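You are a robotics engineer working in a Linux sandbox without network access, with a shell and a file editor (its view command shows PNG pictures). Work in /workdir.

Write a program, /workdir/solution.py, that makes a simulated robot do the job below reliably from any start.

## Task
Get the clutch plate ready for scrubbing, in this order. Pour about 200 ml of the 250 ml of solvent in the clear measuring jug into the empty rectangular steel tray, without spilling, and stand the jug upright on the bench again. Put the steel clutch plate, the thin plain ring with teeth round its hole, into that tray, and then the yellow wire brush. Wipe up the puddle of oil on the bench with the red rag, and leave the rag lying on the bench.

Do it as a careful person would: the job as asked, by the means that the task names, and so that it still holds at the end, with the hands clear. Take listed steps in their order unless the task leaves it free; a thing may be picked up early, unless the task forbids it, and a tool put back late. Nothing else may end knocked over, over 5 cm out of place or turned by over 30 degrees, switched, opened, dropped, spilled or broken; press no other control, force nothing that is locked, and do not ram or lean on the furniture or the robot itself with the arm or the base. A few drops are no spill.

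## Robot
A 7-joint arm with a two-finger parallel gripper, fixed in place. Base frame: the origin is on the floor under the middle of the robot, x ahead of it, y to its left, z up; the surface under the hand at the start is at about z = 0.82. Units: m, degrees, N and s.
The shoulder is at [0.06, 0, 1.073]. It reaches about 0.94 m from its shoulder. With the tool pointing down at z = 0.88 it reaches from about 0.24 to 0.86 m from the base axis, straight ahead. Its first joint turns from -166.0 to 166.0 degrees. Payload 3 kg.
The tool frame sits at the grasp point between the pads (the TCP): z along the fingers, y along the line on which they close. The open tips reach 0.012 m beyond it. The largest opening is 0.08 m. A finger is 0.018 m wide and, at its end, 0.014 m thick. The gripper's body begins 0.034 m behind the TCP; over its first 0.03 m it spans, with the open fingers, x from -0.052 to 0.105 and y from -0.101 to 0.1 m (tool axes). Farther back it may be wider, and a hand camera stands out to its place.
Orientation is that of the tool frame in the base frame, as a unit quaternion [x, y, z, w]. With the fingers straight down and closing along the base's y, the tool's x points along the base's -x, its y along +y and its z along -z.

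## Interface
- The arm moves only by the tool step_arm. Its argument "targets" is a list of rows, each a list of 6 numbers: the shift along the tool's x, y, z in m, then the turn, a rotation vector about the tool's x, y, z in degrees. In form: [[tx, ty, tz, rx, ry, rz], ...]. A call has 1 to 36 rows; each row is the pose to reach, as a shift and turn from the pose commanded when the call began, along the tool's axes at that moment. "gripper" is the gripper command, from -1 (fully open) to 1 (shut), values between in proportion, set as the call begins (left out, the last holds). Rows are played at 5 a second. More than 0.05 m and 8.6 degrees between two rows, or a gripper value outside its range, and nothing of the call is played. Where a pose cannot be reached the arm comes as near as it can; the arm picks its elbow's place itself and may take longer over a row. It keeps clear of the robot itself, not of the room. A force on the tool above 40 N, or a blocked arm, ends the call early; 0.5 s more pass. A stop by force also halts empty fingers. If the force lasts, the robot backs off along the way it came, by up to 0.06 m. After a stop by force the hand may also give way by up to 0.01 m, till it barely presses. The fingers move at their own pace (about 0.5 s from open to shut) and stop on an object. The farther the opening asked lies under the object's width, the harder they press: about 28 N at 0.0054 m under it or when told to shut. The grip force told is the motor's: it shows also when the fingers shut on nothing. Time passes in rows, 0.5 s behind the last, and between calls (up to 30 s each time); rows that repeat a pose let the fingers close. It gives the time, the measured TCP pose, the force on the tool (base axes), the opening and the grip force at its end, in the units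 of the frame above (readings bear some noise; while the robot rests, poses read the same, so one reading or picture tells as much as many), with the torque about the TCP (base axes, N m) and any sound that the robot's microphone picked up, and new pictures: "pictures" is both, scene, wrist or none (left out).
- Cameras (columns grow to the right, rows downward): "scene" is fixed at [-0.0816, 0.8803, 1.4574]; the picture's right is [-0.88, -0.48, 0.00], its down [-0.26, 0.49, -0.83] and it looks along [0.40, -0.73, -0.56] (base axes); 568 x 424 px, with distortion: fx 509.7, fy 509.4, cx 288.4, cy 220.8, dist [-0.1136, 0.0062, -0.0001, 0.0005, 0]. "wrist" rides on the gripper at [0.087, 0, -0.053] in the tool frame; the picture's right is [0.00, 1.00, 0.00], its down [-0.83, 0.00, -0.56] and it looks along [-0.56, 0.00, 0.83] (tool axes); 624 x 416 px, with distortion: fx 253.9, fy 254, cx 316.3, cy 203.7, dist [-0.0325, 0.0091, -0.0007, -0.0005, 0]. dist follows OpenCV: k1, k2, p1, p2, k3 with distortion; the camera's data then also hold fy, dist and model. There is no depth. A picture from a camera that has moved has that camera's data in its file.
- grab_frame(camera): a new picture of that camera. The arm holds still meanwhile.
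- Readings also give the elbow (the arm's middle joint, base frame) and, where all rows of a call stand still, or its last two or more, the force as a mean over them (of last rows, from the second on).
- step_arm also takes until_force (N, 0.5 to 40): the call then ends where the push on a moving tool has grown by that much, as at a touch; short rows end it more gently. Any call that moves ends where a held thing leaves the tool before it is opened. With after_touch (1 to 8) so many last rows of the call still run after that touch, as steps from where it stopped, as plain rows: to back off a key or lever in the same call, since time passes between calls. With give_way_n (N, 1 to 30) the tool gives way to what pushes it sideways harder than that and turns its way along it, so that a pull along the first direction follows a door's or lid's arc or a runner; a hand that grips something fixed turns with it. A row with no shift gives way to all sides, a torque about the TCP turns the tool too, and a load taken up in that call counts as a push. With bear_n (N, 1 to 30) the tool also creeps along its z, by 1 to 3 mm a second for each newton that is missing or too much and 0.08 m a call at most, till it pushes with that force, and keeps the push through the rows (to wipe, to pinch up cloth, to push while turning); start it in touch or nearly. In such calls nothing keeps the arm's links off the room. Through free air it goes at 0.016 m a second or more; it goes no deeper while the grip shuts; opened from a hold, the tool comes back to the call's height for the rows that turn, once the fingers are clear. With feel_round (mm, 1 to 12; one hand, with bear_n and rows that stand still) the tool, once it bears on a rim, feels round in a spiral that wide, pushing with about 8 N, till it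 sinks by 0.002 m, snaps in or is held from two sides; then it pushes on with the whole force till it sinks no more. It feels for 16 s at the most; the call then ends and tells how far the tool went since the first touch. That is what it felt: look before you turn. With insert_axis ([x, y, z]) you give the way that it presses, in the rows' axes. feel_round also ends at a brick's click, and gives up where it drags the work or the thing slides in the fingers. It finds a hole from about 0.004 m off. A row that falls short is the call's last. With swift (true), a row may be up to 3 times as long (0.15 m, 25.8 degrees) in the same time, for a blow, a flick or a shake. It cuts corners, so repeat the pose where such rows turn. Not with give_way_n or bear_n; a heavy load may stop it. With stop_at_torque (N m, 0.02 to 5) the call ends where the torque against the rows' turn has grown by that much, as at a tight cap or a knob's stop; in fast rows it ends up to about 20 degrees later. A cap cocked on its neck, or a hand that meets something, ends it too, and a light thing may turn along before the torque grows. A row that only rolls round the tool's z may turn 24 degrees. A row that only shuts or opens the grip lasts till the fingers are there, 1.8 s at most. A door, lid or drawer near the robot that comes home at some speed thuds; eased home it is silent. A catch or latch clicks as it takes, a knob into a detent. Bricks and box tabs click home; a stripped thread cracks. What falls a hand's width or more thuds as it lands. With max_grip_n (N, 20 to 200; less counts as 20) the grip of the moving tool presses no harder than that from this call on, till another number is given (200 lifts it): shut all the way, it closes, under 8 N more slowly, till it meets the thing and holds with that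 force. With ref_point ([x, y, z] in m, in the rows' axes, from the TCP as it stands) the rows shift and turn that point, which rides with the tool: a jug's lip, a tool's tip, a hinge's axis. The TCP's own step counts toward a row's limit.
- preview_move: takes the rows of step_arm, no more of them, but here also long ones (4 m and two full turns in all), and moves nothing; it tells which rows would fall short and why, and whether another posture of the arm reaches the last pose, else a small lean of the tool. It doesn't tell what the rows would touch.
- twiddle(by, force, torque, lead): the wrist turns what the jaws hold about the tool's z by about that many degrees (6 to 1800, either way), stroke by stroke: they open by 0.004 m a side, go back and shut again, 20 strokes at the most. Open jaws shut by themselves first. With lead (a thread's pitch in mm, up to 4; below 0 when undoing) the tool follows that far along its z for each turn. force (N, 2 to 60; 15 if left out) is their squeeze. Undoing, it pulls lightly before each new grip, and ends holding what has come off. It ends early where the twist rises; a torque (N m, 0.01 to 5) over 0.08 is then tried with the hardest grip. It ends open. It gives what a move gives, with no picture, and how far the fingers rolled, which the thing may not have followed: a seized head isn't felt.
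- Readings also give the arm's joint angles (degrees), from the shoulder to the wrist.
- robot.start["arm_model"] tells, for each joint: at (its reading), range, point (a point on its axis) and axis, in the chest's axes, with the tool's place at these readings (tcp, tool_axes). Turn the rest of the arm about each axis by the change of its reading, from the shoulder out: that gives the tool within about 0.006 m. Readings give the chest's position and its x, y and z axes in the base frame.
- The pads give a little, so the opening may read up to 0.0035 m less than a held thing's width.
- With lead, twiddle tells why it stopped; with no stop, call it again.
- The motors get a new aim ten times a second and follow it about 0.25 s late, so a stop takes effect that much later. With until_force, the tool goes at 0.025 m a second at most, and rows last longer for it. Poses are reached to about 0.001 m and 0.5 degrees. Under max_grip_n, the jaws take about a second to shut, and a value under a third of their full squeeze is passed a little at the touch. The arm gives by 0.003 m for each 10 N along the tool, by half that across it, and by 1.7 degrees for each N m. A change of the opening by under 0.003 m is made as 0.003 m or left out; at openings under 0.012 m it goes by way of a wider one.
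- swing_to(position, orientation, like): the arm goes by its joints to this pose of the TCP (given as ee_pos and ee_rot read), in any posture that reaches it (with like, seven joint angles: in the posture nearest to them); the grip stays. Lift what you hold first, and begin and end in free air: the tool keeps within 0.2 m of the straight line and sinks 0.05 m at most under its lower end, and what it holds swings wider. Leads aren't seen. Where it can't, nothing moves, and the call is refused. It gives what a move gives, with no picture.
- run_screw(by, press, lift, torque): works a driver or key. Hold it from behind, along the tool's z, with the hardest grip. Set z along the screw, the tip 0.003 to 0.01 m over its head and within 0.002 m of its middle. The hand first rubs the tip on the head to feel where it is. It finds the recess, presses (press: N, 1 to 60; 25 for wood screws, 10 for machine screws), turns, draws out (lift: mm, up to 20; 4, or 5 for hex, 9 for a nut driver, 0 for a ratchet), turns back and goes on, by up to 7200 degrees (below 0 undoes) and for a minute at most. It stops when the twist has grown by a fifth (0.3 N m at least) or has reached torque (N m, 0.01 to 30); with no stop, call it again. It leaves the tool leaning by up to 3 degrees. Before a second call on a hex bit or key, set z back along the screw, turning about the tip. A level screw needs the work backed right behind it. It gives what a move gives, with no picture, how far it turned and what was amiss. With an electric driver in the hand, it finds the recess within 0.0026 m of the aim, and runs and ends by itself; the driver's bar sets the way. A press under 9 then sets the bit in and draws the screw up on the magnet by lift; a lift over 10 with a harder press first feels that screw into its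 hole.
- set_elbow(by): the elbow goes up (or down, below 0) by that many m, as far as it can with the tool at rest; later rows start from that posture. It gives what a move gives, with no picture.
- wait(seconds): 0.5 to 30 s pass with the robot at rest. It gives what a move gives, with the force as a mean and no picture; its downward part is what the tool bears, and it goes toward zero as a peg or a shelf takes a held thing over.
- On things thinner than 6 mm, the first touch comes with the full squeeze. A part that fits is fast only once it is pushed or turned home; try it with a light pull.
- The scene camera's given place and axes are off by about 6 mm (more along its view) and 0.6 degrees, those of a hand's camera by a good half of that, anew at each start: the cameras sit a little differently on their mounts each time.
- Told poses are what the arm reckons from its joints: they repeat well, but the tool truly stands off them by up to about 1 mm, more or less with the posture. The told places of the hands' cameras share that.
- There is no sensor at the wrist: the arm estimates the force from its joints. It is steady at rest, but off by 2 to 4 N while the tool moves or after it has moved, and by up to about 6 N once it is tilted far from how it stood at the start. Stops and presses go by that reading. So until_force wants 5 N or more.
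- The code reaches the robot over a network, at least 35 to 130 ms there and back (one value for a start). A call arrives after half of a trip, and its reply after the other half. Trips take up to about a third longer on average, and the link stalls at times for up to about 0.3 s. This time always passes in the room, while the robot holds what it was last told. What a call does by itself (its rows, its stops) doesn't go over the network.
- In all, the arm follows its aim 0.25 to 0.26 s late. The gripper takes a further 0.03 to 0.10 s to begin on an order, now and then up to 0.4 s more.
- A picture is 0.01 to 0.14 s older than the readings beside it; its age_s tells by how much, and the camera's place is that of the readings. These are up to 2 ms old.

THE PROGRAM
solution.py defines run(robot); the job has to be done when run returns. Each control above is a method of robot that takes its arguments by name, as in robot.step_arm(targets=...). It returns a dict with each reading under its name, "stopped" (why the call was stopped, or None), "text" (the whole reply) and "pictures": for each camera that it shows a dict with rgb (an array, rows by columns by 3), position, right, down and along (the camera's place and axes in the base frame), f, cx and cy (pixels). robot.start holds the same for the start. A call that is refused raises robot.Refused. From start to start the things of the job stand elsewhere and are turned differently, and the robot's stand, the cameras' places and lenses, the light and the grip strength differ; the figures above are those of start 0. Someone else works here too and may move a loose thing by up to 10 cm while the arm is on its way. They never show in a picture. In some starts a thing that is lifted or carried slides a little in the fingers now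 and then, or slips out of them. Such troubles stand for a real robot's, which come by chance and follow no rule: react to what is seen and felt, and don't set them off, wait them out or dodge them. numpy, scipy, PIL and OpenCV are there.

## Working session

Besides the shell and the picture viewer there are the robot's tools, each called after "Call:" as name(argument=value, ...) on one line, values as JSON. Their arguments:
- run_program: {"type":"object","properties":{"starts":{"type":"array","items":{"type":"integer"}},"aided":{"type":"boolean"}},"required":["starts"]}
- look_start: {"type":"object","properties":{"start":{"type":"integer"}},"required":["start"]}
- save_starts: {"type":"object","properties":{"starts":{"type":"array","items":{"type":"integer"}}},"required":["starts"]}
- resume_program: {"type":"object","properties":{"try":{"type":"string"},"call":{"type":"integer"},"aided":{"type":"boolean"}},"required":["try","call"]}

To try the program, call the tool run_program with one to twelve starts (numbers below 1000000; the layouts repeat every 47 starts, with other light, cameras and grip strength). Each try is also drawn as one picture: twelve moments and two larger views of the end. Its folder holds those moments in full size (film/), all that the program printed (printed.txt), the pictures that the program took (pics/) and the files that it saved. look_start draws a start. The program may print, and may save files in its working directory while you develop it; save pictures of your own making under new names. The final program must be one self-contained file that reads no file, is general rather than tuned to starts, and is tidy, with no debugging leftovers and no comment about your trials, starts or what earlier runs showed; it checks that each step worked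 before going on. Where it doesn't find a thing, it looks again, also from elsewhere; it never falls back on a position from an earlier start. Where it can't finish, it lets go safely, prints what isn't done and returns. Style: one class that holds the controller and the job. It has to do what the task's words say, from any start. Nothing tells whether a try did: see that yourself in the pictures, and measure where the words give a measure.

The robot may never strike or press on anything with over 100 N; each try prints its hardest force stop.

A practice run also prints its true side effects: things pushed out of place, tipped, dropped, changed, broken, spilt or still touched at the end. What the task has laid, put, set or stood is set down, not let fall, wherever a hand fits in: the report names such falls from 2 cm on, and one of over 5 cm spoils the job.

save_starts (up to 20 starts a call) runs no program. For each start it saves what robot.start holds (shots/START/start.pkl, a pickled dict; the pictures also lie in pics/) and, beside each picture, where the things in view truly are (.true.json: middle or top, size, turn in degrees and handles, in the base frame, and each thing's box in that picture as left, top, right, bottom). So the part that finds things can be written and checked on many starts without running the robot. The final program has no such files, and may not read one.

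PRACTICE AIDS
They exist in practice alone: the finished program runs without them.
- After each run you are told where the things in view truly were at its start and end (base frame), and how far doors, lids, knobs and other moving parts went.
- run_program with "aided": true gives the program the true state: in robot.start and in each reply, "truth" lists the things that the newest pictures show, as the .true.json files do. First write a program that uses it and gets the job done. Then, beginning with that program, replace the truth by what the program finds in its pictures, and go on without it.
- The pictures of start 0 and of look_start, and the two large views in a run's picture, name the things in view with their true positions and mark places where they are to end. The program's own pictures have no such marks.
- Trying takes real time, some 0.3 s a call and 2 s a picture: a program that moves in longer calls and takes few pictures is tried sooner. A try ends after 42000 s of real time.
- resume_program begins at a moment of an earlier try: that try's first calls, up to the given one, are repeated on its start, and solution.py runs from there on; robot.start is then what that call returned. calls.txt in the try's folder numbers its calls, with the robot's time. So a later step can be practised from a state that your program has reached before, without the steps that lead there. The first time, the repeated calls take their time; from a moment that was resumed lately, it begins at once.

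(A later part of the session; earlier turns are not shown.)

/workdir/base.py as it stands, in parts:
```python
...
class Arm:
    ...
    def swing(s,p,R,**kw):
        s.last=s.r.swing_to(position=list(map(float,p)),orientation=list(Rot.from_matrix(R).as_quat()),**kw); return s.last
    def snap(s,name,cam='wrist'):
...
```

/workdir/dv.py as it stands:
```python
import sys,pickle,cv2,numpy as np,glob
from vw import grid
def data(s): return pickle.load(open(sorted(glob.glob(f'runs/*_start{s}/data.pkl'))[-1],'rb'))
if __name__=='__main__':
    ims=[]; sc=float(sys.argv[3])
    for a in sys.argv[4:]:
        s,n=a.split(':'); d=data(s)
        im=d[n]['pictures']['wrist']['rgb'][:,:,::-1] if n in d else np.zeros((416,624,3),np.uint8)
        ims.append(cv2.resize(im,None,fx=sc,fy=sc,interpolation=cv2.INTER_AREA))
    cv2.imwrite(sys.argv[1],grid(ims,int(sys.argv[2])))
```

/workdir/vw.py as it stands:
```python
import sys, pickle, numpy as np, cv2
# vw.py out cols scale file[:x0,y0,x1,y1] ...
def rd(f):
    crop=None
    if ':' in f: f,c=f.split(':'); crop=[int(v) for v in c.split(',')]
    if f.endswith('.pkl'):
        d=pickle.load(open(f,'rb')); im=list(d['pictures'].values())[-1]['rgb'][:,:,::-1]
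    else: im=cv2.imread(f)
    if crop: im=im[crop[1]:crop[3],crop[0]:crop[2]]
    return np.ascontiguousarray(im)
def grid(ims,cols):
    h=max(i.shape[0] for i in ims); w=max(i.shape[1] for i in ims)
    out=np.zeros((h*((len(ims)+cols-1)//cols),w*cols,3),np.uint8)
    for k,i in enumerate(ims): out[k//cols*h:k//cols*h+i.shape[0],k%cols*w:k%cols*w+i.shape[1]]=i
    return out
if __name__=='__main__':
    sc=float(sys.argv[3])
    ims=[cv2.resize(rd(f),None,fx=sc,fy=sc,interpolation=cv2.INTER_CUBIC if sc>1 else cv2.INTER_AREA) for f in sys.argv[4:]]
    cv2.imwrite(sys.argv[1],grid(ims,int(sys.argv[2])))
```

```bash
mkdir -p /workdir/src && cd /workdir && cat > src/a_head.py <<'E'
"""Gets a clutch plate ready for scrubbing: pours the solvent, fills the tray, wipes up the oil.

Everything is found with the wrist camera.  Lengths are in m, angles in degrees, places in the
base frame, and a pose is a pair (position, rotation matrix).
"""
from itertools import combinations, product
from types import SimpleNamespace

import cv2
import numpy as np
from scipy.optimize import least_squares
from scipy.spatial.transform import Rotation

BENCH = 0.82                                # height of the bench top
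UP = np.array([0.0, 0.0, 1.0])
DOWN = np.diag([-1.0, 1.0, -1.0])           # fingers down, closing along y
SHOULDER = np.array([0.06, 0.0, 0.0])       # foot of the first joint's axis
CAMERA = np.array([0.087, 0.0, -0.053])     # wrist camera in the tool frame
CAMERA_DIP = 56.0                           # its line of sight under the horizon, fingers down

# The jug's frame lies under its middle, with x toward the spout.
JUG_HEIGHT, JUG_RIM, JUG_FOOT, JUG_LIP = 0.145, 0.0585, 0.048, 0.071
JUG_GRIP = np.array([-0.093, 0.0, 0.119])   # on the upright bar of the handle
TRAY_HALF, TRAY_CORNER, TRAY_HEIGHT, TRAY_FLOOR = np.array([0.117, 0.0825]), 0.04, 0.055, 0.004
PLATE_RADIUS, PLATE_HOLE = 0.054, 0.026
BRUSH_LENGTH, BRUSH_BACK = 0.19, 0.015


# ---------------------------------------------------------------- geometry

def unit(vector):
    return np.asarray(vector, float) / np.linalg.norm(vector)


def turn(axis, angle):
    """Rotation matrix (or a stack of them) about the named axis."""
    angles = np.asarray(angle, float)[..., None]
    return Rotation.from_rotvec(angles * np.eye(3)["xyz".index(axis)], degrees=True).as_matrix()


def heading(vector):
    return np.degrees(np.arctan2(vector[1], vector[0]))


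def bearing(place):
    """Direction in which the arm has to point to reach a place."""
    return heading(place - SHOULDER)


def on_bench(place, height=0.0):
    return np.array([place[0], place[1], BENCH + height])


def lattice(*axes):
    """All combinations of the given values, one to a row."""
    return np.stack(np.meshgrid(*axes, indexing="ij"), -1).reshape(-1, len(axes))


def arc(radius, height=0.0, first=-180.0, last=180.0, count=72):
    angles = np.radians(np.linspace(first, last, count))
    return np.stack([radius * np.cos(angles), radius * np.sin(angles), height + 0 * angles], -1)


def outline(*curves):
    """Points along polylines, each with a second point a hair farther along."""
    points = np.vstack(curves)
    ahead = np.vstack([np.gradient(curve, axis=0) for curve in curves])
    return np.stack([points, points + 1e-4 * ahead / np.linalg.norm(ahead, axis=1)[:, None]])


def tray_edge(inset=0.0):
    half, corner = TRAY_HALF - TRAY_CORNER, TRAY_CORNER - inset
    quarters = [arc(corner, TRAY_HEIGHT, 90 * k, 90 * k + 90, 9) + [half[0] * sx, half[1] * sy, 0]
                for k, (sx, sy) in enumerate([(1, 1), (-1, 1), (-1, -1), (1, -1)])]
    sides = [np.linspace(quarters[k][-1], quarters[(k + 1) % 4][0], 16)[1:-1] for k in range(4)]
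    return np.vstack([part for pair in zip(quarters, sides) for part in pair])


def jug_rim(first=-180.0, last=180.0, count=90):
    spout = np.exp(-(np.linspace(first, last, count) / 21.0) ** 2)
    return arc(JUG_RIM + (JUG_LIP - JUG_RIM) * spout, JUG_HEIGHT, first, last, count)


def jug_bore(height):
    return 0.0465 + 0.081 * height

E
cat > src/b_vision.py <<'E'

# ---------------------------------------------------------------- pictures

def make_view(picture):
    """A wrist picture with its camera, its colours relative to the wood, and its edge tensor."""
    logs = np.log(cv2.GaussianBlur(picture["rgb"].astype(np.float32), (0, 0), 0.7) + 6)
    tint = np.dstack([logs[..., 0] - logs[..., 1], logs[..., 1] - logs[..., 2], logs.mean(2)])
    wood = np.all((tint > [0.06, 0.12, 4.0]) & (tint < [0.5, 0.6, 5.5]), -1)
    tint -= np.median(tint[wood] if wood.sum() > 500 else tint.reshape(-1, 3), 0)
    gx, gy = cv2.Scharr(tint, -1, 1, 0), cv2.Scharr(tint, -1, 0, 1)
    grain = np.median(np.hypot(gx, gy), (0, 1)) + 1e-3
    gx, gy = gx / grain, gy / grain
    tensor = np.dstack([(gx * gx - gy * gy).sum(2), 2 * (gx * gy).sum(2)])
    told = np.array(picture["position"]), np.array([picture[k] for k in ("right", "down", "along")])
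    return SimpleNamespace(
        tint=tint, edges=cv2.GaussianBlur(tensor, (0, 0), 0.9), told=told, origin=told[0],
        axes=told[1], focal=np.array([picture["f"], picture.get("fy", picture["f"])]),
        centre=np.array([picture["cx"], picture["cy"]]), dist=picture.get("dist", [0.0] * 5))


def remount(view, mount):
    """Corrects the told place of the camera by a shift and a turn along its own axes."""
    view.origin = view.told[0] + mount[:3] @ view.told[1]
    view.axes = Rotation.from_rotvec(mount[3:]).as_matrix() @ view.told[1]
    return view


def project(view, points):
    """Pixels of points, and whether they are in the picture and not behind the fingers."""
    local = (points - view.origin) @ view.axes.T
    depth = np.maximum(local[..., 2], 1e-3)
    x, y = np.clip(local[..., 0] / depth, -2, 2), np.clip(local[..., 1] / depth, -2, 2)
    k1, k2, p1, p2, k3 = view.dist
    r2 = x * x + y * y
    gain = 1 + r2 * (k1 + r2 * (k2 + r2 * k3))
    u = (x * gain + 2 * p1 * x * y + p2 * (r2 + 2 * x * x)) * view.focal[0] + view.centre[0]
    v = (y * gain + p1 * (r2 + 2 * y * y) + 2 * p2 * x * y) * view.focal[1] + view.centre[1]
    rows, columns = view.tint.shape[:2]
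    aside = abs(u - columns / 2)
    hand = (v > 255) & (aside > view.gap) & (aside < 160 + 0.9 * (v - 255)) | (v > rows - 35)
    seen = (depth > 0.03) & (u > 2) & (u < columns - 3) & (v > 2) & ~hand
    return np.stack([u, v], -1), seen


def sample(image, pixels):
    return cv2.remap(image, pixels.astype(np.float32), None, cv2.INTER_LINEAR)


def flat_grid(centre, half, step, height):
    ticks = np.arange(-half, half + step / 2, step)
    x, y = np.meshgrid(centre[0] + ticks, centre[1] + ticks)
    return np.dstack([x, y, np.full_like(x, BENCH + height)])


def chart(views, centre, half, height=0.0, step=0.0025):
    """Map of the colours in a level plane: the median of the views that see each cell."""
    grid = flat_grid(centre, half, step, height)
    layers = []
    for view in views:
        pixels, seen = project(view, grid)
        seen &= np.linalg.norm(grid - view.origin, axis=-1) < 0.95
        layers.append(np.where(seen[..., None], sample(view.tint, pixels), np.inf))
    layers = np.sort(layers, 0)
    count = np.isfinite(layers).sum(0, keepdims=True)
    middle = [np.take_along_axis(layers, k, 0)[0] for k in (np.maximum(count - 1, 0) // 2, count // 2)]
    seen = count[0, ..., 0] > 0
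    red, yellow, light = np.where(seen, np.moveaxis(middle[0] + middle[1], -1, 0) / 2, 0)
    return SimpleNamespace(grid=grid, step=step, seen=seen, red=red, yellow=yellow, light=light,
                           grey=-(red + yellow) * (np.maximum(red, yellow) < 0.05))


def calibrate(views):
    """How the camera sits on its mount, from the grain of the bench as several views see it."""
    step, span = 0.0015, np.array([0.003] * 3 + [0.006] * 3)
    grid = flat_grid(np.mean([view.origin for view in views], 0), 0.7, step, 0.0)
    grains, masks, matches = [], [], []
    for view in views:
        pixels, seen = project(remount(view, np.zeros(6)), grid)
        tint = sample(view.tint, pixels)
        fine = cv2.GaussianBlur(tint[..., 2], (0, 0), 0.8) - cv2.GaussianBlur(tint[..., 2], (0, 0), 6)
        grains.append(np.clip(128 + 700 * fine, 0, 255).astype(np.uint8))
        warm = cv2.GaussianBlur(tint[..., 0] + tint[..., 1], (0, 0), 2) > -0.2
        near = np.linalg.norm(grid - view.origin, axis=-1) < 0.8
        masks.append(cv2.erode((seen & warm & near).astype(np.uint8), np.ones((21, 21))))
    for i, j in combinations(range(len(views)), 2):
        here = cv2.goodFeaturesToTrack(grains[i], 120, 0.01, 12, mask=masks[i] & masks[j], blockSize=11)
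        if here is None:
            continue
        there, tracked, _ = cv2.calcOpticalFlowPyrLK(grains[i], grains[j], here, None,
                                                     winSize=(21, 21), maxLevel=2)
        pairs = [(a, b) for a, b, ok in zip(here[:, 0], there[:, 0], tracked[:, 0])
                 if ok and np.linalg.norm(a - b) < 9 and cv2.matchTemplate(
                     cv2.getRectSubPix(grains[i], (21, 21), a.tolist()),
                     cv2.getRectSubPix(grains[j], (21, 21), b.tolist()), cv2.TM_CCOEFF_NORMED) > 0.75]
        if len(pairs) >= 3:
            places = grid[0, 0] + np.insert(np.array(pairs, float) * step, 2, 0, axis=2)
            matches.append([(views[k], (places[:, n] - views[k].origin) @ views[k].axes.T)
                            for n, k in enumerate((i, j))])

    def hit(view, rays):
        rays = rays @ view.axes
        return view.origin[:2] + rays[:, :2] * (BENCH - view.origin[2]) / rays[:, 2:]

    def misfit(x):
        for view in views:
            remount(view, x * span)
        return np.concatenate([x] + [(hit(*a) - hit(*b)).ravel() / 0.0005 for a, b in matches])

    best = least_squares(misfit, np.zeros(6), loss="cauchy", f_scale=1.5).x
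    misfit(best)
    return best * span


def edge_support(views, shapes):
    """For each of many placed outlines: how much of it lies on edges of the pictures, 0 to 1."""
    total, count = 0.0, 0.0
    for view in views:
        pixels, seen = project(view, shapes)
        dx, dy = np.moveaxis(pixels[:, 1] - pixels[:, 0], -1, 0)
        tensor = sample(view.edges, pixels[:, 0])
        across = -(tensor[..., 0] * (dx * dx - dy * dy) + tensor[..., 1] * 2 * dx * dy)
        strength = np.sqrt(np.maximum(across, 0) / (dx * dx + dy * dy + 1e-12))
        total = total + (seen[:, 0] * strength / (strength + 3.0)).sum(1)
        count = count + seen[:, 0].sum(1)
    return total / np.maximum(count, 0.4 * shapes.shape[2] * len(views))


def best_fit(views, place, guess, spans, steps, rounds=3):
    """Searches round a guess, ever finer, for the values that lay place(values) on the edges."""
    guess, spans, steps = (np.array(v, float) for v in (guess, spans, steps))
    for _ in range(rounds):
        trials = guess + lattice(*[np.arange(-round(span / step), round(span / step) + 1) * step
                                   for span, step in zip(spans, steps)])
        scores = np.concatenate([edge_support(views, place(part))
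                                 for part in np.array_split(trials, 1 + len(trials) // 1000)])
        guess, spans, steps = trials[scores.argmax()], steps * (spans > 0), steps / 3
    return guess, scores.max()


def standing(shape):
    """Places an outline on the bench, for rows of x, y and heading."""
    def place(values):
        feet = np.c_[values[:, :2], np.full(len(values), BENCH)]
        return shape @ turn("z", -values[:, 2])[:, None] + feet[:, None, None]
    return place

E
cat > vt.py <<'E'
import numpy as np, cv2, pickle, time, importlib, sys
from dv import data
from vw import grid as tile
STARTS=[2,5,6,0,47,3,4,11,17,18,21,30,33,46,42]
def load(*parts):
    g={}
    exec(compile(''.join(open(f'src/{p}.py').read() for p in parts),'sol','exec'),g); return g
def tru(s):
    d=data(s); T={}
    for k in d:
        for t in d[k]['truth']: T[t['name']]=t
    return T
def jugtruth(T):
    j=T['measuring jug']; a=np.radians(j['yaw']); return np.r_[np.array(j['centre'][:2])-0.0145*np.array([np.cos(a),np.sin(a)]),(j['yaw']+360)%360-180]
def wrap(a,m=360): return (a+m/2)%m-m/2
def views(g,s,cal=True):
    d=data(s); V={}
    for k in d:
        if k!='start': v=g['make_view'](d[k]['pictures']['wrist']); v.gap=70; v.rgb=d[k]['pictures']['wrist']['rgb']; V[k]=v
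    if cal:
        try: M=pickle.load(open('mounts.pkl','rb'))
        except Exception: M={}
        if s not in M:
            M[s]=g['calibrate']([V[f's{k}'] for k in range(5)]); pickle.dump(M,open('mounts.pkl','wb'))
        for v in V.values(): g['remount'](v,M[s])
    return V
def cm(x,k): return cv2.applyColorMap(np.clip(128+x*k,0,255).astype(np.uint8),cv2.COLORMAP_TURBO)
E
cat > t1.py <<'E'
from vt import *
g=load('a_head','b_vision'); globals().update(g)
TH=pickle.load(open('th.pkl','rb'))
np.set_printoptions(precision=2,suppress=True,linewidth=200)
for s in STARTS:
    t=time.time(); V=views(g,s); M=pickle.load(open('mounts.pkl','rb'))[s]
    T=tru(s); out=[]
    j=jugtruth(T)
    for names in (['jtop'],['j0','j1'],[f's{k}' for k in range(5)]):
        vs=[V[n] for n in names if n in V]
        f,sc=best_fit(vs,standing(outline(jug_rim())),j,[.012,.012,0],[.0015,.0015,1]); out+=[(f-j)[:2]*1000,round(sc,2)]
    p=np.r_[T['steel clutch plate']['centre'][:2],0]
    if 'plate' in V:
        f,sc=best_fit([V['plate']],standing(outline(arc(.054,.002))),p,[.012,.012,0],[.0015,.0015,1]); out+=['plate',(f-p)[:2]*1000,round(sc,2)]
    p=np.r_[T['wash tray']['centre'][:2],T['wash tray']['yaw']]
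    if 'tray' in V:
        f,sc=best_fit([V['tray']],standing(outline(tray_edge())),p,[.008,.008,4],[.002,.002,1]); out+=['tray',(f-p)*[1000,1000,1],round(sc,2)]
    print(s,(M-TH[s])[:3]*1000,*out,'%.1fs'%(time.time()-t))
E
python3 t1.py
```

```text
2 [-0.43 -6.98  7.18] [-8.17 -4.5 ] 0.69 [-4.83  8.33] 0.42 [-8.5  -6.33] 0.68 plate [-2.17  6.83] 0.56 tray [-7.56 -1.11 -2.67] 0.65 1.4s
5 [-3.09 -0.78  1.6 ] [3.   0.17] 0.57 [0.67 1.67] 0.47 [ 3.5  -2.17] 0.5 plate [ 0.5  -1.33] 0.63 1.1s
6 [1.01 1.11 0.75] [0.83 1.  ] 0.7 [ 0. -1.] 0.65 [1.5  1.67] 0.65 plate [2.67 0.  ] 0.78 tray [1.11 1.33 0.22] 0.83 1.1s
0 [ 1.27  1.82 -0.35] [-1.67  3.67] 0.62 [-0.17  0.5 ] 0.52 [-1.   3.5] 0.46 plate [-0.17  3.5 ] 0.69 tray [-2.    2.44  0.33] 0.77 1.1s
47 [ 0.84  1.49 -0.33] [1.83 1.83] 0.71 [1.83 0.83] 0.63 [1.5  2.17] 0.51 plate [1.83 1.5 ] 0.79 tray [0.44 1.11 0.  ] 0.84 1.1s
3 [ 0.88  2.   -0.68] [0.83 1.33] 0.69 [ 1.33 -0.83] 0.58 [1.17 1.83] 0.46 plate [ 2.33 -0.5 ] 0.77 tray [1.11 0.   0.33] 0.81 1.1s
4 [ 1.08  2.57 -2.24] [0.33 3.83] 0.71 [0.83 0.17] 0.48 [-1.33 -0.33] 0.32 plate [3.17 2.33] 0.8 tray [1.11 3.11 0.33] 0.82 1.2s
11 [-0.26 -2.09 -0.11] [ 0.83 -2.33] 0.75 [ 4.   -1.17] 0.68 [ 2.5 -2. ] 0.58 plate [-1.33  1.33] 0.81 tray [-2.22 -1.11  0.  ] 0.84 1.1s
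17 [-0.03  1.98 -0.58] [2.83 0.33] 0.69 [ 0.67 -0.17] 0.6 [2.5  0.33] 0.55 plate [ 1.33 -1.17] 0.77 tray [ 0.67 -0.89 -0.22] 0.81 1.2s
18 [ 1.83  1.46 -0.87] [-1.    1.17] 0.72 [-0.83 -0.67] 0.61 [-1.67  1.  ] 0.66 plate [0.67 1.33] 0.8 tray [-1.56  2.    0.  ] 0.84 1.2s
21 [ 5.32  3.98 -1.33] [-2.67  5.5 ] 0.66 [6.33 2.67] 0.4 [-1.67  4.5 ] 0.58 plate [4.5 4. ] 0.69 tray [-1.33  4.89  1.  ] 0.77 1.2s
30 [ 0.57  1.42 -0.54] [1.67 0.67] 0.76 [-2.5  0.5] 0.6 [1.67 1.  ] 0.68 plate [1.17 1.17] 0.77 tray [ 0.   -0.22  0.11] 0.82 1.1s
33 [-0.13  1.24  0.51] [ 3.67 -0.33] 0.64 [2.33 1.5 ] 0.57 [ 3.83 -1.17] 0.6 plate [ 2.17 -2.33] 0.73 tray [ 2.22 -1.56 -0.33] 0.79 1.2ssol:211: RuntimeWarning: invalid value encountered in scalar divide
Traceback (most recent call last):
  File "/workdir/t1.py", line 11, in <module>
    f,sc=best_fit(vs,standing(outline(jug_rim())),j,[.012,.012,0],[.0015,.0015,1]); out+=[(f-j)[:2]*1000,round(sc,2)]
         ~~~~~~~~^^^^^^^^^^^^^^^^^^^^^^^^^^^^^^^^^^^^^^^^^^^^^^^^^^^^^^^^^^^^^^^^^
  File "sol", line 220, in best_fit
ValueError: zero-dimensional arrays cannot be concatenated
```

```bash
cd /workdir && rm mounts.pkl && sed -i "s/M\[s\]=g\['calibrate'\](\[V\[f's{k}'\] for k in range(5)\])/M[s]=g['calibrate']([V[k] for k in V if k[0] in 'sj' and k!='jlow'])/" vt.py && sed -i "s/        vs=\[V\[n\] for n in names if n in V\]/        vs=[V[n] for n in names if n in V]\n        if not vs: continue/" t1.py && python3 t1.py
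```

```text
2 [-0.17  0.35  0.25] [ 0. -1.] 0.76 [-0.5 -1. ] 0.69 [-0.33 -2.17] 0.69 plate [ 0.5  -0.17] 0.83 tray [-0.67 -0.22  0.  ] 0.86 2.2s
5 [-0.14 -0.85 -0.12] [0.33 3.17] 0.57 [1.83 2.83] 0.54 [1.17 1.5 ] 0.49 plate [0.67 2.17] 0.65 1.7s
6 [-0.25  0.58  0.52] [ 1.17 -0.17] 0.7 [ 1.33 -0.67] 0.65 [1.67 0.83] 0.65 plate [ 1.33 -0.33] 0.78 tray [0.44 0.22 0.11] 0.83 1.7s
0 [-0.15  0.4  -0.03] [-0.5   2.67] 0.62 [0.17 1.33] 0.58 [0. 2.] 0.47 plate [-1.5   2.17] 0.69 tray [-2.    0.67  0.22] 0.77 1.8s
47 [ 0.28  0.34 -0.21] [2.17 1.5 ] 0.71 [2.33 1.5 ] 0.65 [1.5  1.33] 0.51 plate [0.67 1.  ] 0.79 tray [0.22 0.   0.  ] 0.84 2.0s
3 [-0.07  0.44 -0.31] [ 1.67 -0.17] 0.69 [ 2.33 -0.17] 0.65 [1.67 0.67] 0.46 plate [ 0.83 -1.17] 0.77 tray [ 0.89 -1.78 -0.11] 0.81 1.8s
4 [-0.25  0.14 -0.07] [1.67 1.  ] 0.71 [1.33 2.  ] 0.63 [-0.5  -2.33] 0.31 plate [0.67 0.83] 0.81 tray [ 1.11  0.   -0.11] 0.84 2.0s
11 [ 0.54  0.7  -0.15] [2.33 0.17] 0.75 [1.17 0.5 ] 0.68 [ 2.67 -0.17] 0.57 plate [1.17 0.  ] 0.81 tray [0.44 0.   0.11] 0.85 1.6s
17 [0.18 0.5  0.08] [ 1.83 -0.83] 0.69 [ 1.67 -0.17] 0.63 [ 1.5  -0.67] 0.56 plate [ 0.17 -0.83] 0.77 tray [-0.44 -1.78 -0.33] 0.81 2.0s
18 [ 0.05  0.07 -0.18] [ 0.   -0.17] 0.72 [0.17 0.17] 0.69 [-0.83 -1.17] 0.66 plate [-0.33 -0.67] 0.81 tray [-1.33 -0.22  0.  ] 0.84 2.0s
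21 [ 0.32 -0.13  0.2 ] [ 1.67 -0.33] 0.65 [ 0.33 -0.17] 0.56 [ 2.5  -0.33] 0.59 plate [ 0.   -1.17] 0.69 tray [ 0.   -2.    0.11] 0.77 2.0s
30 [ 0.18  0.44 -0.13] [ 1.17 -0.33] 0.76 [ 0.17 -0.33] 0.62 [1.33 0.33] 0.68 plate [0.33 0.67] 0.77 tray [-0.44 -1.11  0.  ] 0.82 1.6s
33 [0.52 0.67 0.04] [2.83 0.  ] 0.64 [2.17 1.  ] 0.59 [ 3.33 -1.  ] 0.6 plate [ 2.  -1.5] 0.73 tray [ 1.56 -0.89 -0.33] 0.79 1.9s
46 [0.16 0.32 0.03] [-0.67  1.33] 0.63 [-1.33  3.17] 0.49 plate [-0.83  1.33] 0.75 tray [-1.78  1.78  0.11] 0.82 1.6s
42 [ 0.17  0.18 -0.26] [ 2.   -0.17] 0.72 [1.83 0.  ] 0.65 [ 0.5 -0.5] 0.65 plate [1.33 0.17] 0.81 tray [ 0.    0.44 -0.33] 0.84 1.9s
```

```bash
cd /workdir && cat > t2.py <<'E'
from vt import *
g=load('a_head','b_vision'); globals().update(g)
ims=[]
for s in (4,5,21,46):
    V=views(g,s); vs=[V[f's{k}'] for k in range(5)]
    c=chart(vs,(0.5,0.1),0.75,0.0,0.004)
    ims+=[cm(c.red,500),cm(c.yellow,400),cm(c.light,150),cm(c.grey,300)]
cv2.imwrite('tmp/a.png',tile(ims,4))
E
python3 t2.py
```

```text
(no output)
```

View /workdir/tmp/a.png

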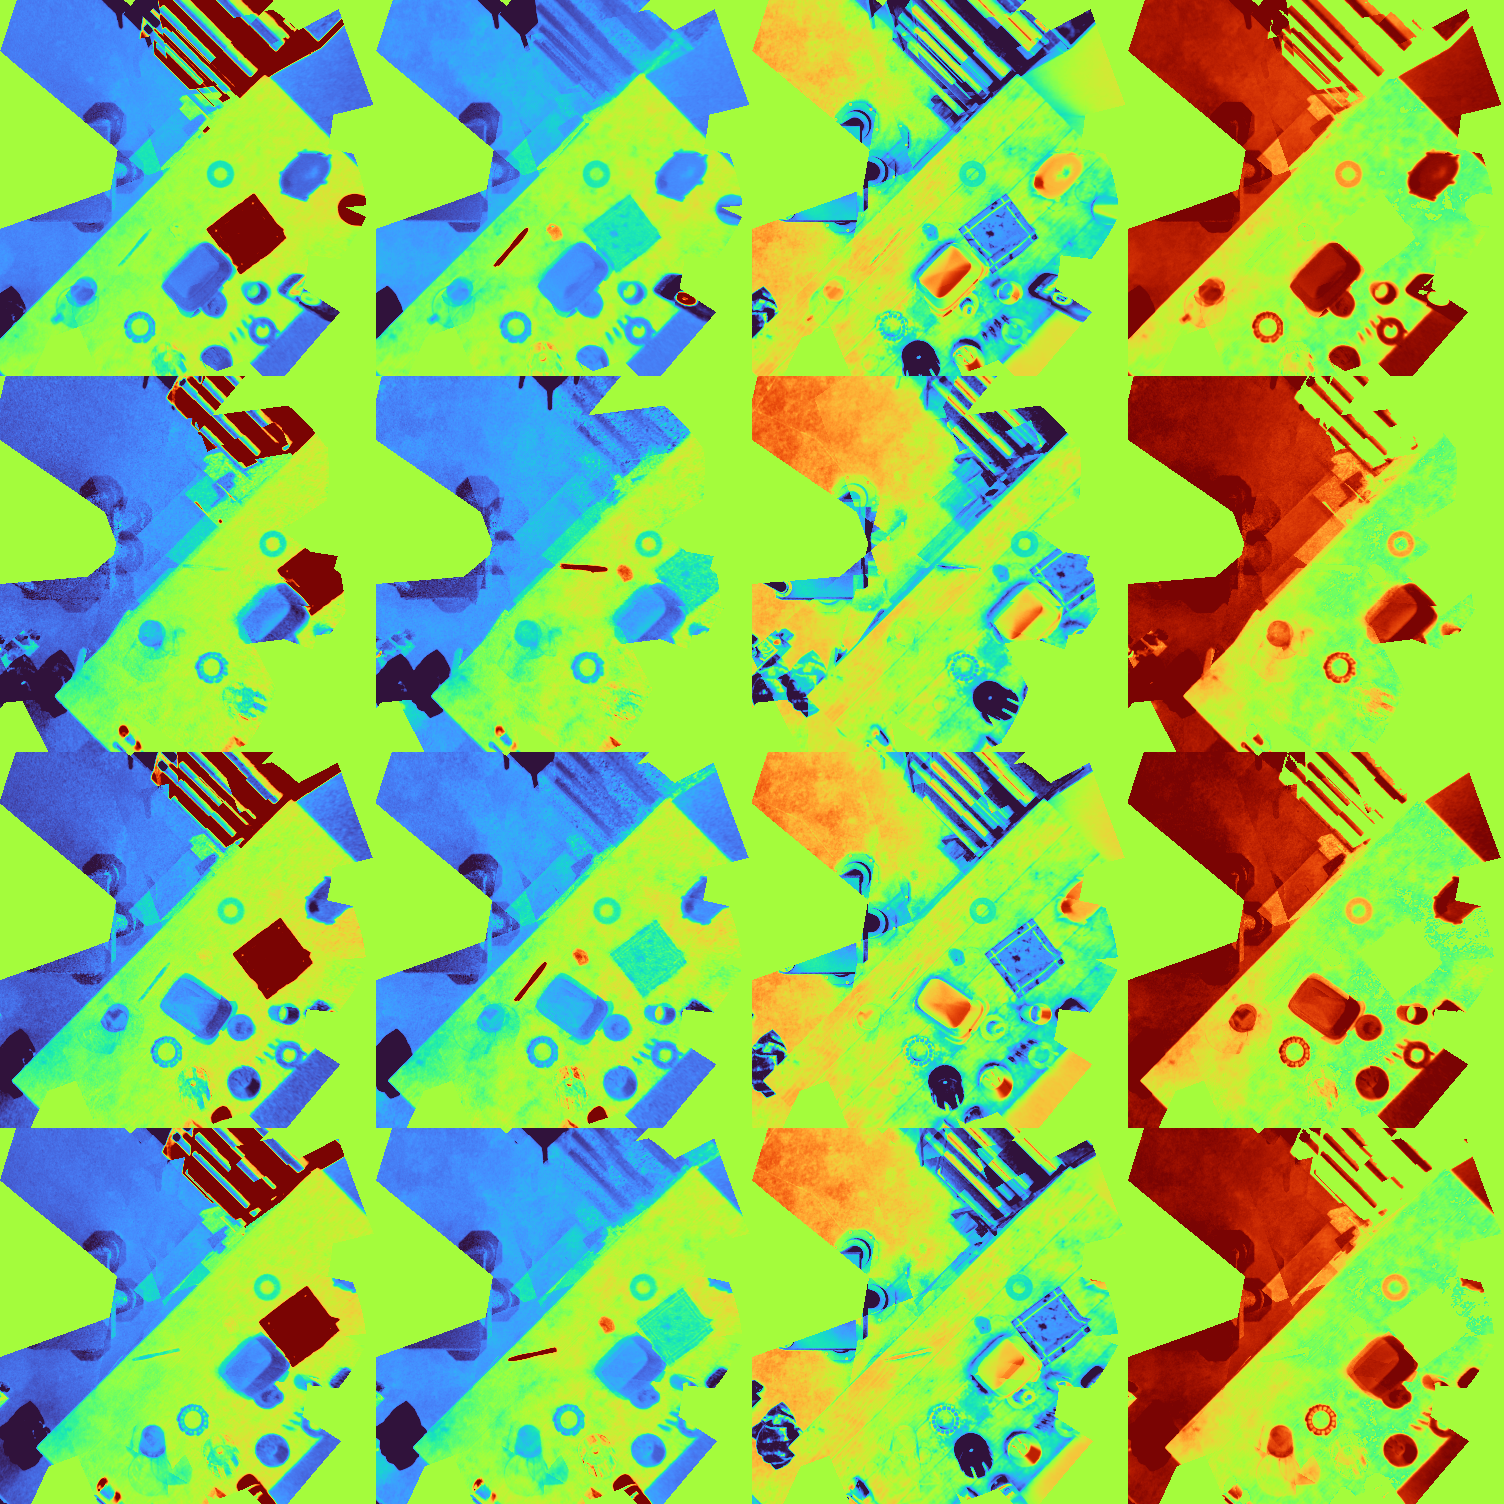

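```bash
cd /workdir && cat > src/c_find.py <<'E'

# ---------------------------------------------------------------- finding things
# Each finder takes views and a region (the corners of a convex patch of the bench) and gives
# what it found there, or None.

def chart_of(views, region, height=0.0, step=0.0025):
    low, high = region.min(0), region.max(0)
    area = chart(views, (low + high) / 2, (high - low).max() / 2 + 0.15, height, step)
    corners = np.rint((region - area.grid[0, 0, :2]) / step).astype(np.int32)
    area.inside = cv2.fillConvexPoly(np.zeros(area.seen.shape, np.uint8), corners, 1) > 0
    return area


def region_round(place, radius):
    return np.asarray(place)[:2] + arc(radius, count=17)[:-1, :2]


def morph(mask, operation, size):
    disc = cv2.getStructuringElement(cv2.MORPH_ELLIPSE, (size, size))
    return cv2.morphologyEx(mask.astype(np.uint8), operation, disc) > 0


def patches(area, mask, smallest):
    """The connected patches of a mask whose middle is in the region, the largest first."""
    count, labels, stats, middles = cv2.connectedComponentsWithStats(mask.astype(np.uint8))
    return [labels == k for k in sorted(range(1, count), key=lambda k: -stats[k, 4])
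            if stats[k, 4] * area.step ** 2 > smallest
            and area.inside[int(middles[k, 1]), int(middles[k, 0])]]


def room_in(area, mask):
    """For each cell, how far it is from the edge of a mask."""
    return cv2.distanceTransform(np.pad(mask, 1).astype(np.uint8), cv2.DIST_L2, 5)[1:-1, 1:-1] * area.step


def contrast(area, image, inner, *outers):
    """Mean under one stencil less the highest mean under others; stencils are tests of x and y."""
    ticks = np.arange(-round(0.16 / area.step), round(0.16 / area.step) + 1) * area.step
    stencils = [test(*np.meshgrid(ticks, ticks)).astype(np.float32) for test in (inner, *outers)]
    means = [cv2.filter2D(image.astype(np.float32), -1, s / s.sum()) for s in stencils]
    return means[0] - np.max(means[1:], 0)


def ring(inner, outer):
    return lambda x, y: (np.hypot(x, y) >= inner) & (np.hypot(x, y) <= outer)


def peaks(area, score, count):
    score = np.where(area.inside, score, -1).astype(np.float32)
    cells = np.argwhere((score == cv2.dilate(score, np.ones((15, 15)))) & (score > 0.03))
    return sorted(map(tuple, cells), key=lambda cell: -score[cell])[:count]


def bare_wood(area):
    return (area.seen & (area.grey < 0.2) & (abs(area.red) < 0.13) & (area.yellow < 0.1)
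            & (area.light > -0.45))


def find_bench(views):
    area = chart_of(views, region_round([0.45, 0.0], 0.9), step=0.005)
    found = patches(area, morph(bare_wood(area), cv2.MORPH_OPEN, 9), 0.15)
    if found:
        return cv2.convexHull(area.grid[found[0]][:, :2].astype(np.float32))[:, 0].astype(float)


def find_tray(views, region):
    area = chart_of(views, region, 0.04, 0.005)

    def box(yaw, margin):
        c, s = np.cos(np.radians(yaw)), np.sin(np.radians(yaw))
        return lambda x, y: np.maximum(abs(c * x + s * y) - TRAY_HALF[0], abs(c * y - s * x) - TRAY_HALF[1]) < margin

    yaws = np.arange(0, 180, 10)
    scores = np.array([contrast(area, np.clip(area.grey / 0.3, 0, 1), box(yaw, -0.012),
                                lambda x, y, a=box(yaw, 0.03), b=box(yaw, 0.005): a(x, y) & ~b(x, y))
                       for yaw in yaws])
    fits = [best_fit(views, standing(outline(tray_edge())), [*area.grid[cell][:2], yaws[scores.argmax(0)[cell]]],
                     [0.021, 0.021, 14], [0.003, 0.003, 2]) for cell in peaks(area, scores.max(0), 2)]
    fit, support = max(fits, key=lambda f: f[1], default=(None, 0))
    if support > 0.5:
        return SimpleNamespace(place=on_bench(fit), yaw=fit[2], support=support)


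def find_plate(views, region, height=0.002):
    area = chart_of(views, region, height)
    odd = np.clip(np.maximum(area.grey / 0.2, -area.light / 0.4), -0.5, 1.0)
    score = contrast(area, odd, ring(0.032, 0.05), ring(0, 0.02), ring(0.058, 0.066))
    shape = outline(arc(PLATE_RADIUS, height))
    fits = [(*best_fit(views, standing(shape), [*area.grid[cell][:2], 0], [0.009, 0.009, 0],
                       [0.0015, 0.0015, 1]), score[cell]) for cell in peaks(area, score, 6)]
    fit, support, _ = max(fits, key=lambda f: f[1] + f[2], default=(None, 0, 0))
    if support > 0.45:
        return SimpleNamespace(place=on_bench(fit), support=support, fits=fits)


def find_brush(views, region, height=BRUSH_BACK):
    area = chart_of(views, region, height - 0.003, 0.0015)
    yellow = (area.yellow > 0.3) & (abs(area.red) < 0.3) & (area.light > -0.7)
    for patch in patches(area, morph(yellow, cv2.MORPH_CLOSE, 7), 0.001):
        points = area.grid[patch][:, :2]
        axes = np.linalg.svd(points - points.mean(0), full_matrices=False)[2]
        along, across = axes @ (points - points.mean(0)).T
        if abs(np.ptp(along) - BRUSH_LENGTH) < 0.03 and across.std() < 0.009:
            middle = points.mean(0) + axes[0] * (along.max() + along.min()) / 2
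            return SimpleNamespace(place=on_bench(middle), yaw=heading(axes[0]), length=np.ptp(along))


def find_rag(views, region):
    area = chart_of(views, region, 0.003, 0.005)
    found = patches(area, morph(area.red > 0.3, cv2.MORPH_CLOSE, 5), 0.015)
    if found:
        cells = area.grid[found[0]]
        return SimpleNamespace(place=on_bench(cells.mean(0)), cells=cells,
                               depth=room_in(area, found[0])[found[0]])


def find_puddle(views, region, smallest=0.0008):
    area = chart_of(views, region)
    oily = ((area.yellow - area.red > 0.04) & (abs(area.red) < 0.12)
            & (area.light < -0.25) & (area.light > -1.0))
    oily = morph(morph(oily, cv2.MORPH_OPEN, 3), cv2.MORPH_CLOSE, 5)
    wood = bare_wood(area)
    for patch in patches(area, oily, smallest):
        rim = morph(patch, cv2.MORPH_DILATE, 15) & ~morph(patch, cv2.MORPH_DILATE, 7)
        if wood[rim].mean() > 0.5:
            cells = area.grid[patch]
            return SimpleNamespace(place=on_bench(cells.mean(0)), cells=cells, size=len(cells) * area.step ** 2)


def jug_candidates(views, region):
    """Places with a grey disc of liquid and a rim above it, the likeliest first."""
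    area = chart_of(views, region, 0.03, 0.004)
    score = contrast(area, np.clip(area.grey, -0.1, 0.4), ring(0, 0.035), ring(0.06, 0.075))
    shape = outline(arc(JUG_RIM, JUG_HEIGHT))
    fits = [best_fit(views, standing(shape), [*area.grid[cell][:2], 0], [0.03, 0.03, 0], [0.002, 0.002, 1], 2)
            for cell in peaks(area, score, 12)]
    return [(on_bench(fit), support) for fit, support in sorted(fits, key=lambda f: -f[1])]

E
cat > t3.py <<'E'
from vt import *
g=load('a_head','b_vision','c_find'); globals().update(g)
np.set_printoptions(precision=2,suppress=True,linewidth=200)
for s in STARTS:
    t=time.time(); V=views(g,s); T=tru(s); vs=[V[f's{k}'] for k in range(5)]
    for v in vs: remount(v,np.zeros(6))
    B=find_bench(vs); b=T['workbench top']; Rb=turn('z',b['yaw'])[:2,:2]; Q=(B-b['top'][:2])@Rb
    e=lambda f,n: np.rint((f.place-T[n]['centre'])[:2]*1000).astype(int) if f else None
    tr=find_tray(vs,B); pl=find_plate(vs,B); br=find_brush(vs,B); rg=find_rag(vs,B); pu=find_puddle(vs,B); J=jug_candidates(vs,B); j=jugtruth(T)
    print(s,'bench',Q.min(0),Q.max(0),'tray',e(tr,'wash tray'),tr and '%.2f'%tr.support,'plate',e(pl,'steel clutch plate'),pl and np.array(sorted([f[1:] for f in pl.fits],key=lambda f:-sum(f))[:2]).ravel(),'brush',e(br,'yellow wire brush'),br and '%.3f'%br.length,'rag',e(rg,'red rag'),
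      'oil',pu and ((pu.place[:2]-b['top'][:2])@Rb,round(pu.size*1e4)),'jug',[('%.2f'%sc)+'*'*int(np.linalg.norm(p[:2]-j[:2])<.015) for p,sc in J[:3]],'%.1f'%(time.time()-t))
E
python3 t3.py
```

```text
2 bench [-0.79 -0.4 ] [0.79 0.37] tray [-7 -5] 0.77 plate [-1  4] [0.76 0.81 0.68 0.33] brush [ 1 -1] 0.185 rag [-5  9] oil (array([ 0.1 , -0.19]), 30) jug ['0.56*', '0.46', '0.41'] 4.5
5 bench [-0.8  -0.42] [0.67 0.28] tray [-3 -2] 0.68 plate [ 0 -4] [0.52 0.67 0.54 0.3 ] brush [1 0] 0.175 rag None oil (array([ 0.1 , -0.19]), 32) jug ['0.39*', '0.30', '0.29'] 3.6
6 bench [-0.8  -0.39] [0.71 0.38] tray [0 9] 0.70 plate [ 5 12] [0.7  0.69 0.59 0.37] brush [6 4] 0.190 rag [-18  33] oil (array([ 0.09, -0.18]), 26) jug ['0.53*', '0.34', '0.28'] 4.3
0 bench [-0.8  -0.41] [0.79 0.38] tray [-4 -4] 0.81 plate [-5 -1] [0.67 0.66 0.56 0.34] brush [-2 -1] 0.191 rag [-7 -6] oil (array([ 0.1 , -0.19]), 29) jug ['0.43*', '0.35', '0.26'] 4.2
47 bench [-0.8  -0.39] [0.8  0.39] tray [-5  2] 0.79 plate [-2  5] [0.69 0.64 0.62 0.33] brush [-2  2] 0.191 rag [-2  1] oil (array([ 0.1 , -0.18]), 26) jug ['0.46*', '0.40', '0.25'] 4.1
3 bench [-0.79 -0.41] [0.8  0.37] tray [-4 -4] 0.83 plate [-4  1] [0.72 0.56 0.59 0.36] brush [-2 -1] 0.190 rag [-6 -6] oil (array([ 0.1 , -0.19]), 29) jug ['0.41*', '0.36', '0.26'] 4.0
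4 bench [-0.8  -0.41] [0.8  0.37] tray [-1  2] 0.84 plate [1 3] [0.73 0.59 0.64 0.33] brush [-2  4] 0.198 rag [ 0 -1] oil (array([ 0.1 , -0.19]), 28) jug ['0.43', '0.35', '0.30*'] 3.9
11 bench [-0.79 -0.4 ] [0.71 0.38] tray [-6  5] 0.84 plate [-5  6] [0.56 0.49 0.62 0.33] brush [-5  2] 0.190 rag [-10  -2] oil (array([ 0.1 , -0.19]), 29) jug ['0.57*', '0.43', '0.42'] 3.9
17 bench [-0.8  -0.42] [0.81 0.38] tray [ 1 -5] 0.80 plate [ 1 -4] [0.68 0.79 0.63 0.33] brush [ 1 -3] 0.187 rag [ 2 -9] oil (array([ 0.11, -0.19]), 29) jug ['0.49*', '0.40', '0.36'] 3.8
18 bench [-0.79 -0.43] [0.8  0.37] tray [ 0 -5] 0.86 plate [ 1 -4] [0.76 0.46 0.56 0.29] brush [ 1 -5] 0.189 rag [  1 -10] oil (array([ 0.11, -0.19]), 29) jug ['0.48', '0.40', '0.36'] 3.9
21 bench [-0.79 -0.42] [0.8  0.38] tray [-1 -6] 0.79 plate [-3 -2] [0.63 0.73 0.57 0.35] brush [ 1 -4] 0.188 rag [-6 -7] oil (array([ 0.1 , -0.19]), 28) jug ['0.53*', '0.34', '0.34'] 4.1
30 bench [-0.79 -0.4 ] [0.8  0.38] tray [ 2 -5] 0.78 plate [ 2 -1] [0.68 0.43 0.61 0.36] brush [ 4 -1] 0.191 rag [-3 -7] oil (array([ 0.11, -0.19]), 31) jug ['0.39', '0.25', '0.24'] 4.2
33 bench [-0.79 -0.41] [0.8  0.38] tray [-2 -2] 0.82 plate [ 0 -1] [0.65 0.73 0.58 0.34] brush [ 1 -3] 0.186 rag [-3 -3] oil (array([ 0.11, -0.19]), 30) jug ['0.52*', '0.33', '0.32'] 4.4
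46 bench [-0.8  -0.45] [0.79 0.37] tray [-5  1] 0.83 plate [-3  3] [0.72 0.55 0.65 0.33] brush [-2  0] 0.192 rag [-5  0] oil (array([ 0.1 , -0.19]), 32) jug ['0.45*', '0.42', '0.31'] 4.3
42 bench [-0.79 -0.39] [0.79 0.37] tray [-5  0] 0.78 plate [-1  5] [0.76 0.91 0.61 0.35] brush [1 0] 0.190 rag [-8  2] oil (array([ 0.1 , -0.19]), 26) jug ['0.38', '0.32', '0.31'] 4.3
```

```bash
cd /workdir && cat > t4.py <<'E'
from vt import *
g=load('a_head','b_vision','c_find'); globals().update(g)
np.set_printoptions(precision=2,suppress=True,linewidth=200)
ims=[]
for s in (4,18,30,42):
    V=views(g,s); T=tru(s); vs=[V[f's{k}'] for k in range(5)]; j=jugtruth(T)
    sh=standing(outline(arc(JUG_RIM,JUG_HEIGHT)))
    for v in vs[1:]:
        px,seen=project(v,on_bench(j,0.08)); u,w=np.clip(px,[90,90],[534,326]).astype(int)
        im=cv2.resize(v.rgb[w-90:w+90,u-90:u+90,::-1],None,fx=2,fy=2); ims.append(im)
    print(s,j,[(np.round(best_fit([v],sh,j,[.012,.012,0],[.0015,.0015,1])[1],2),project(v,sh(j[None])[0,0])[1].mean().round(1)) for v in vs])
cv2.imwrite('tmp/a.png',tile(ims,4))
E
python3 t4.py | sed 's/np.float64//g'
```

```text
4 [  0.09   0.5  -35.  ] [((0.0), (0.0)), ((0.0), (0.0)), ((0.0), (0.0)), ((0.24), (0.1)), ((0.58), (0.9))]
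18 [  0.32   0.46 -45.  ] [((0.0), (0.0)), ((0.0), (0.0)), ((0.59), (0.6)), ((0.56), (1.0)), ((0.6), (0.9))]
30 [  0.27   0.2  -25.  ] [((0.0), (0.0)), ((0.0), (0.0)), ((0.59), (0.9)), ((0.49), (0.2)), ((0.64), (1.0))]
42 [  0.47   0.33 164.  ] [((0.0), (0.0)), ((0.0), (0.0)), ((0.55), (1.0)), ((0.7), (1.0)), ((0.62), (1.0))]
```

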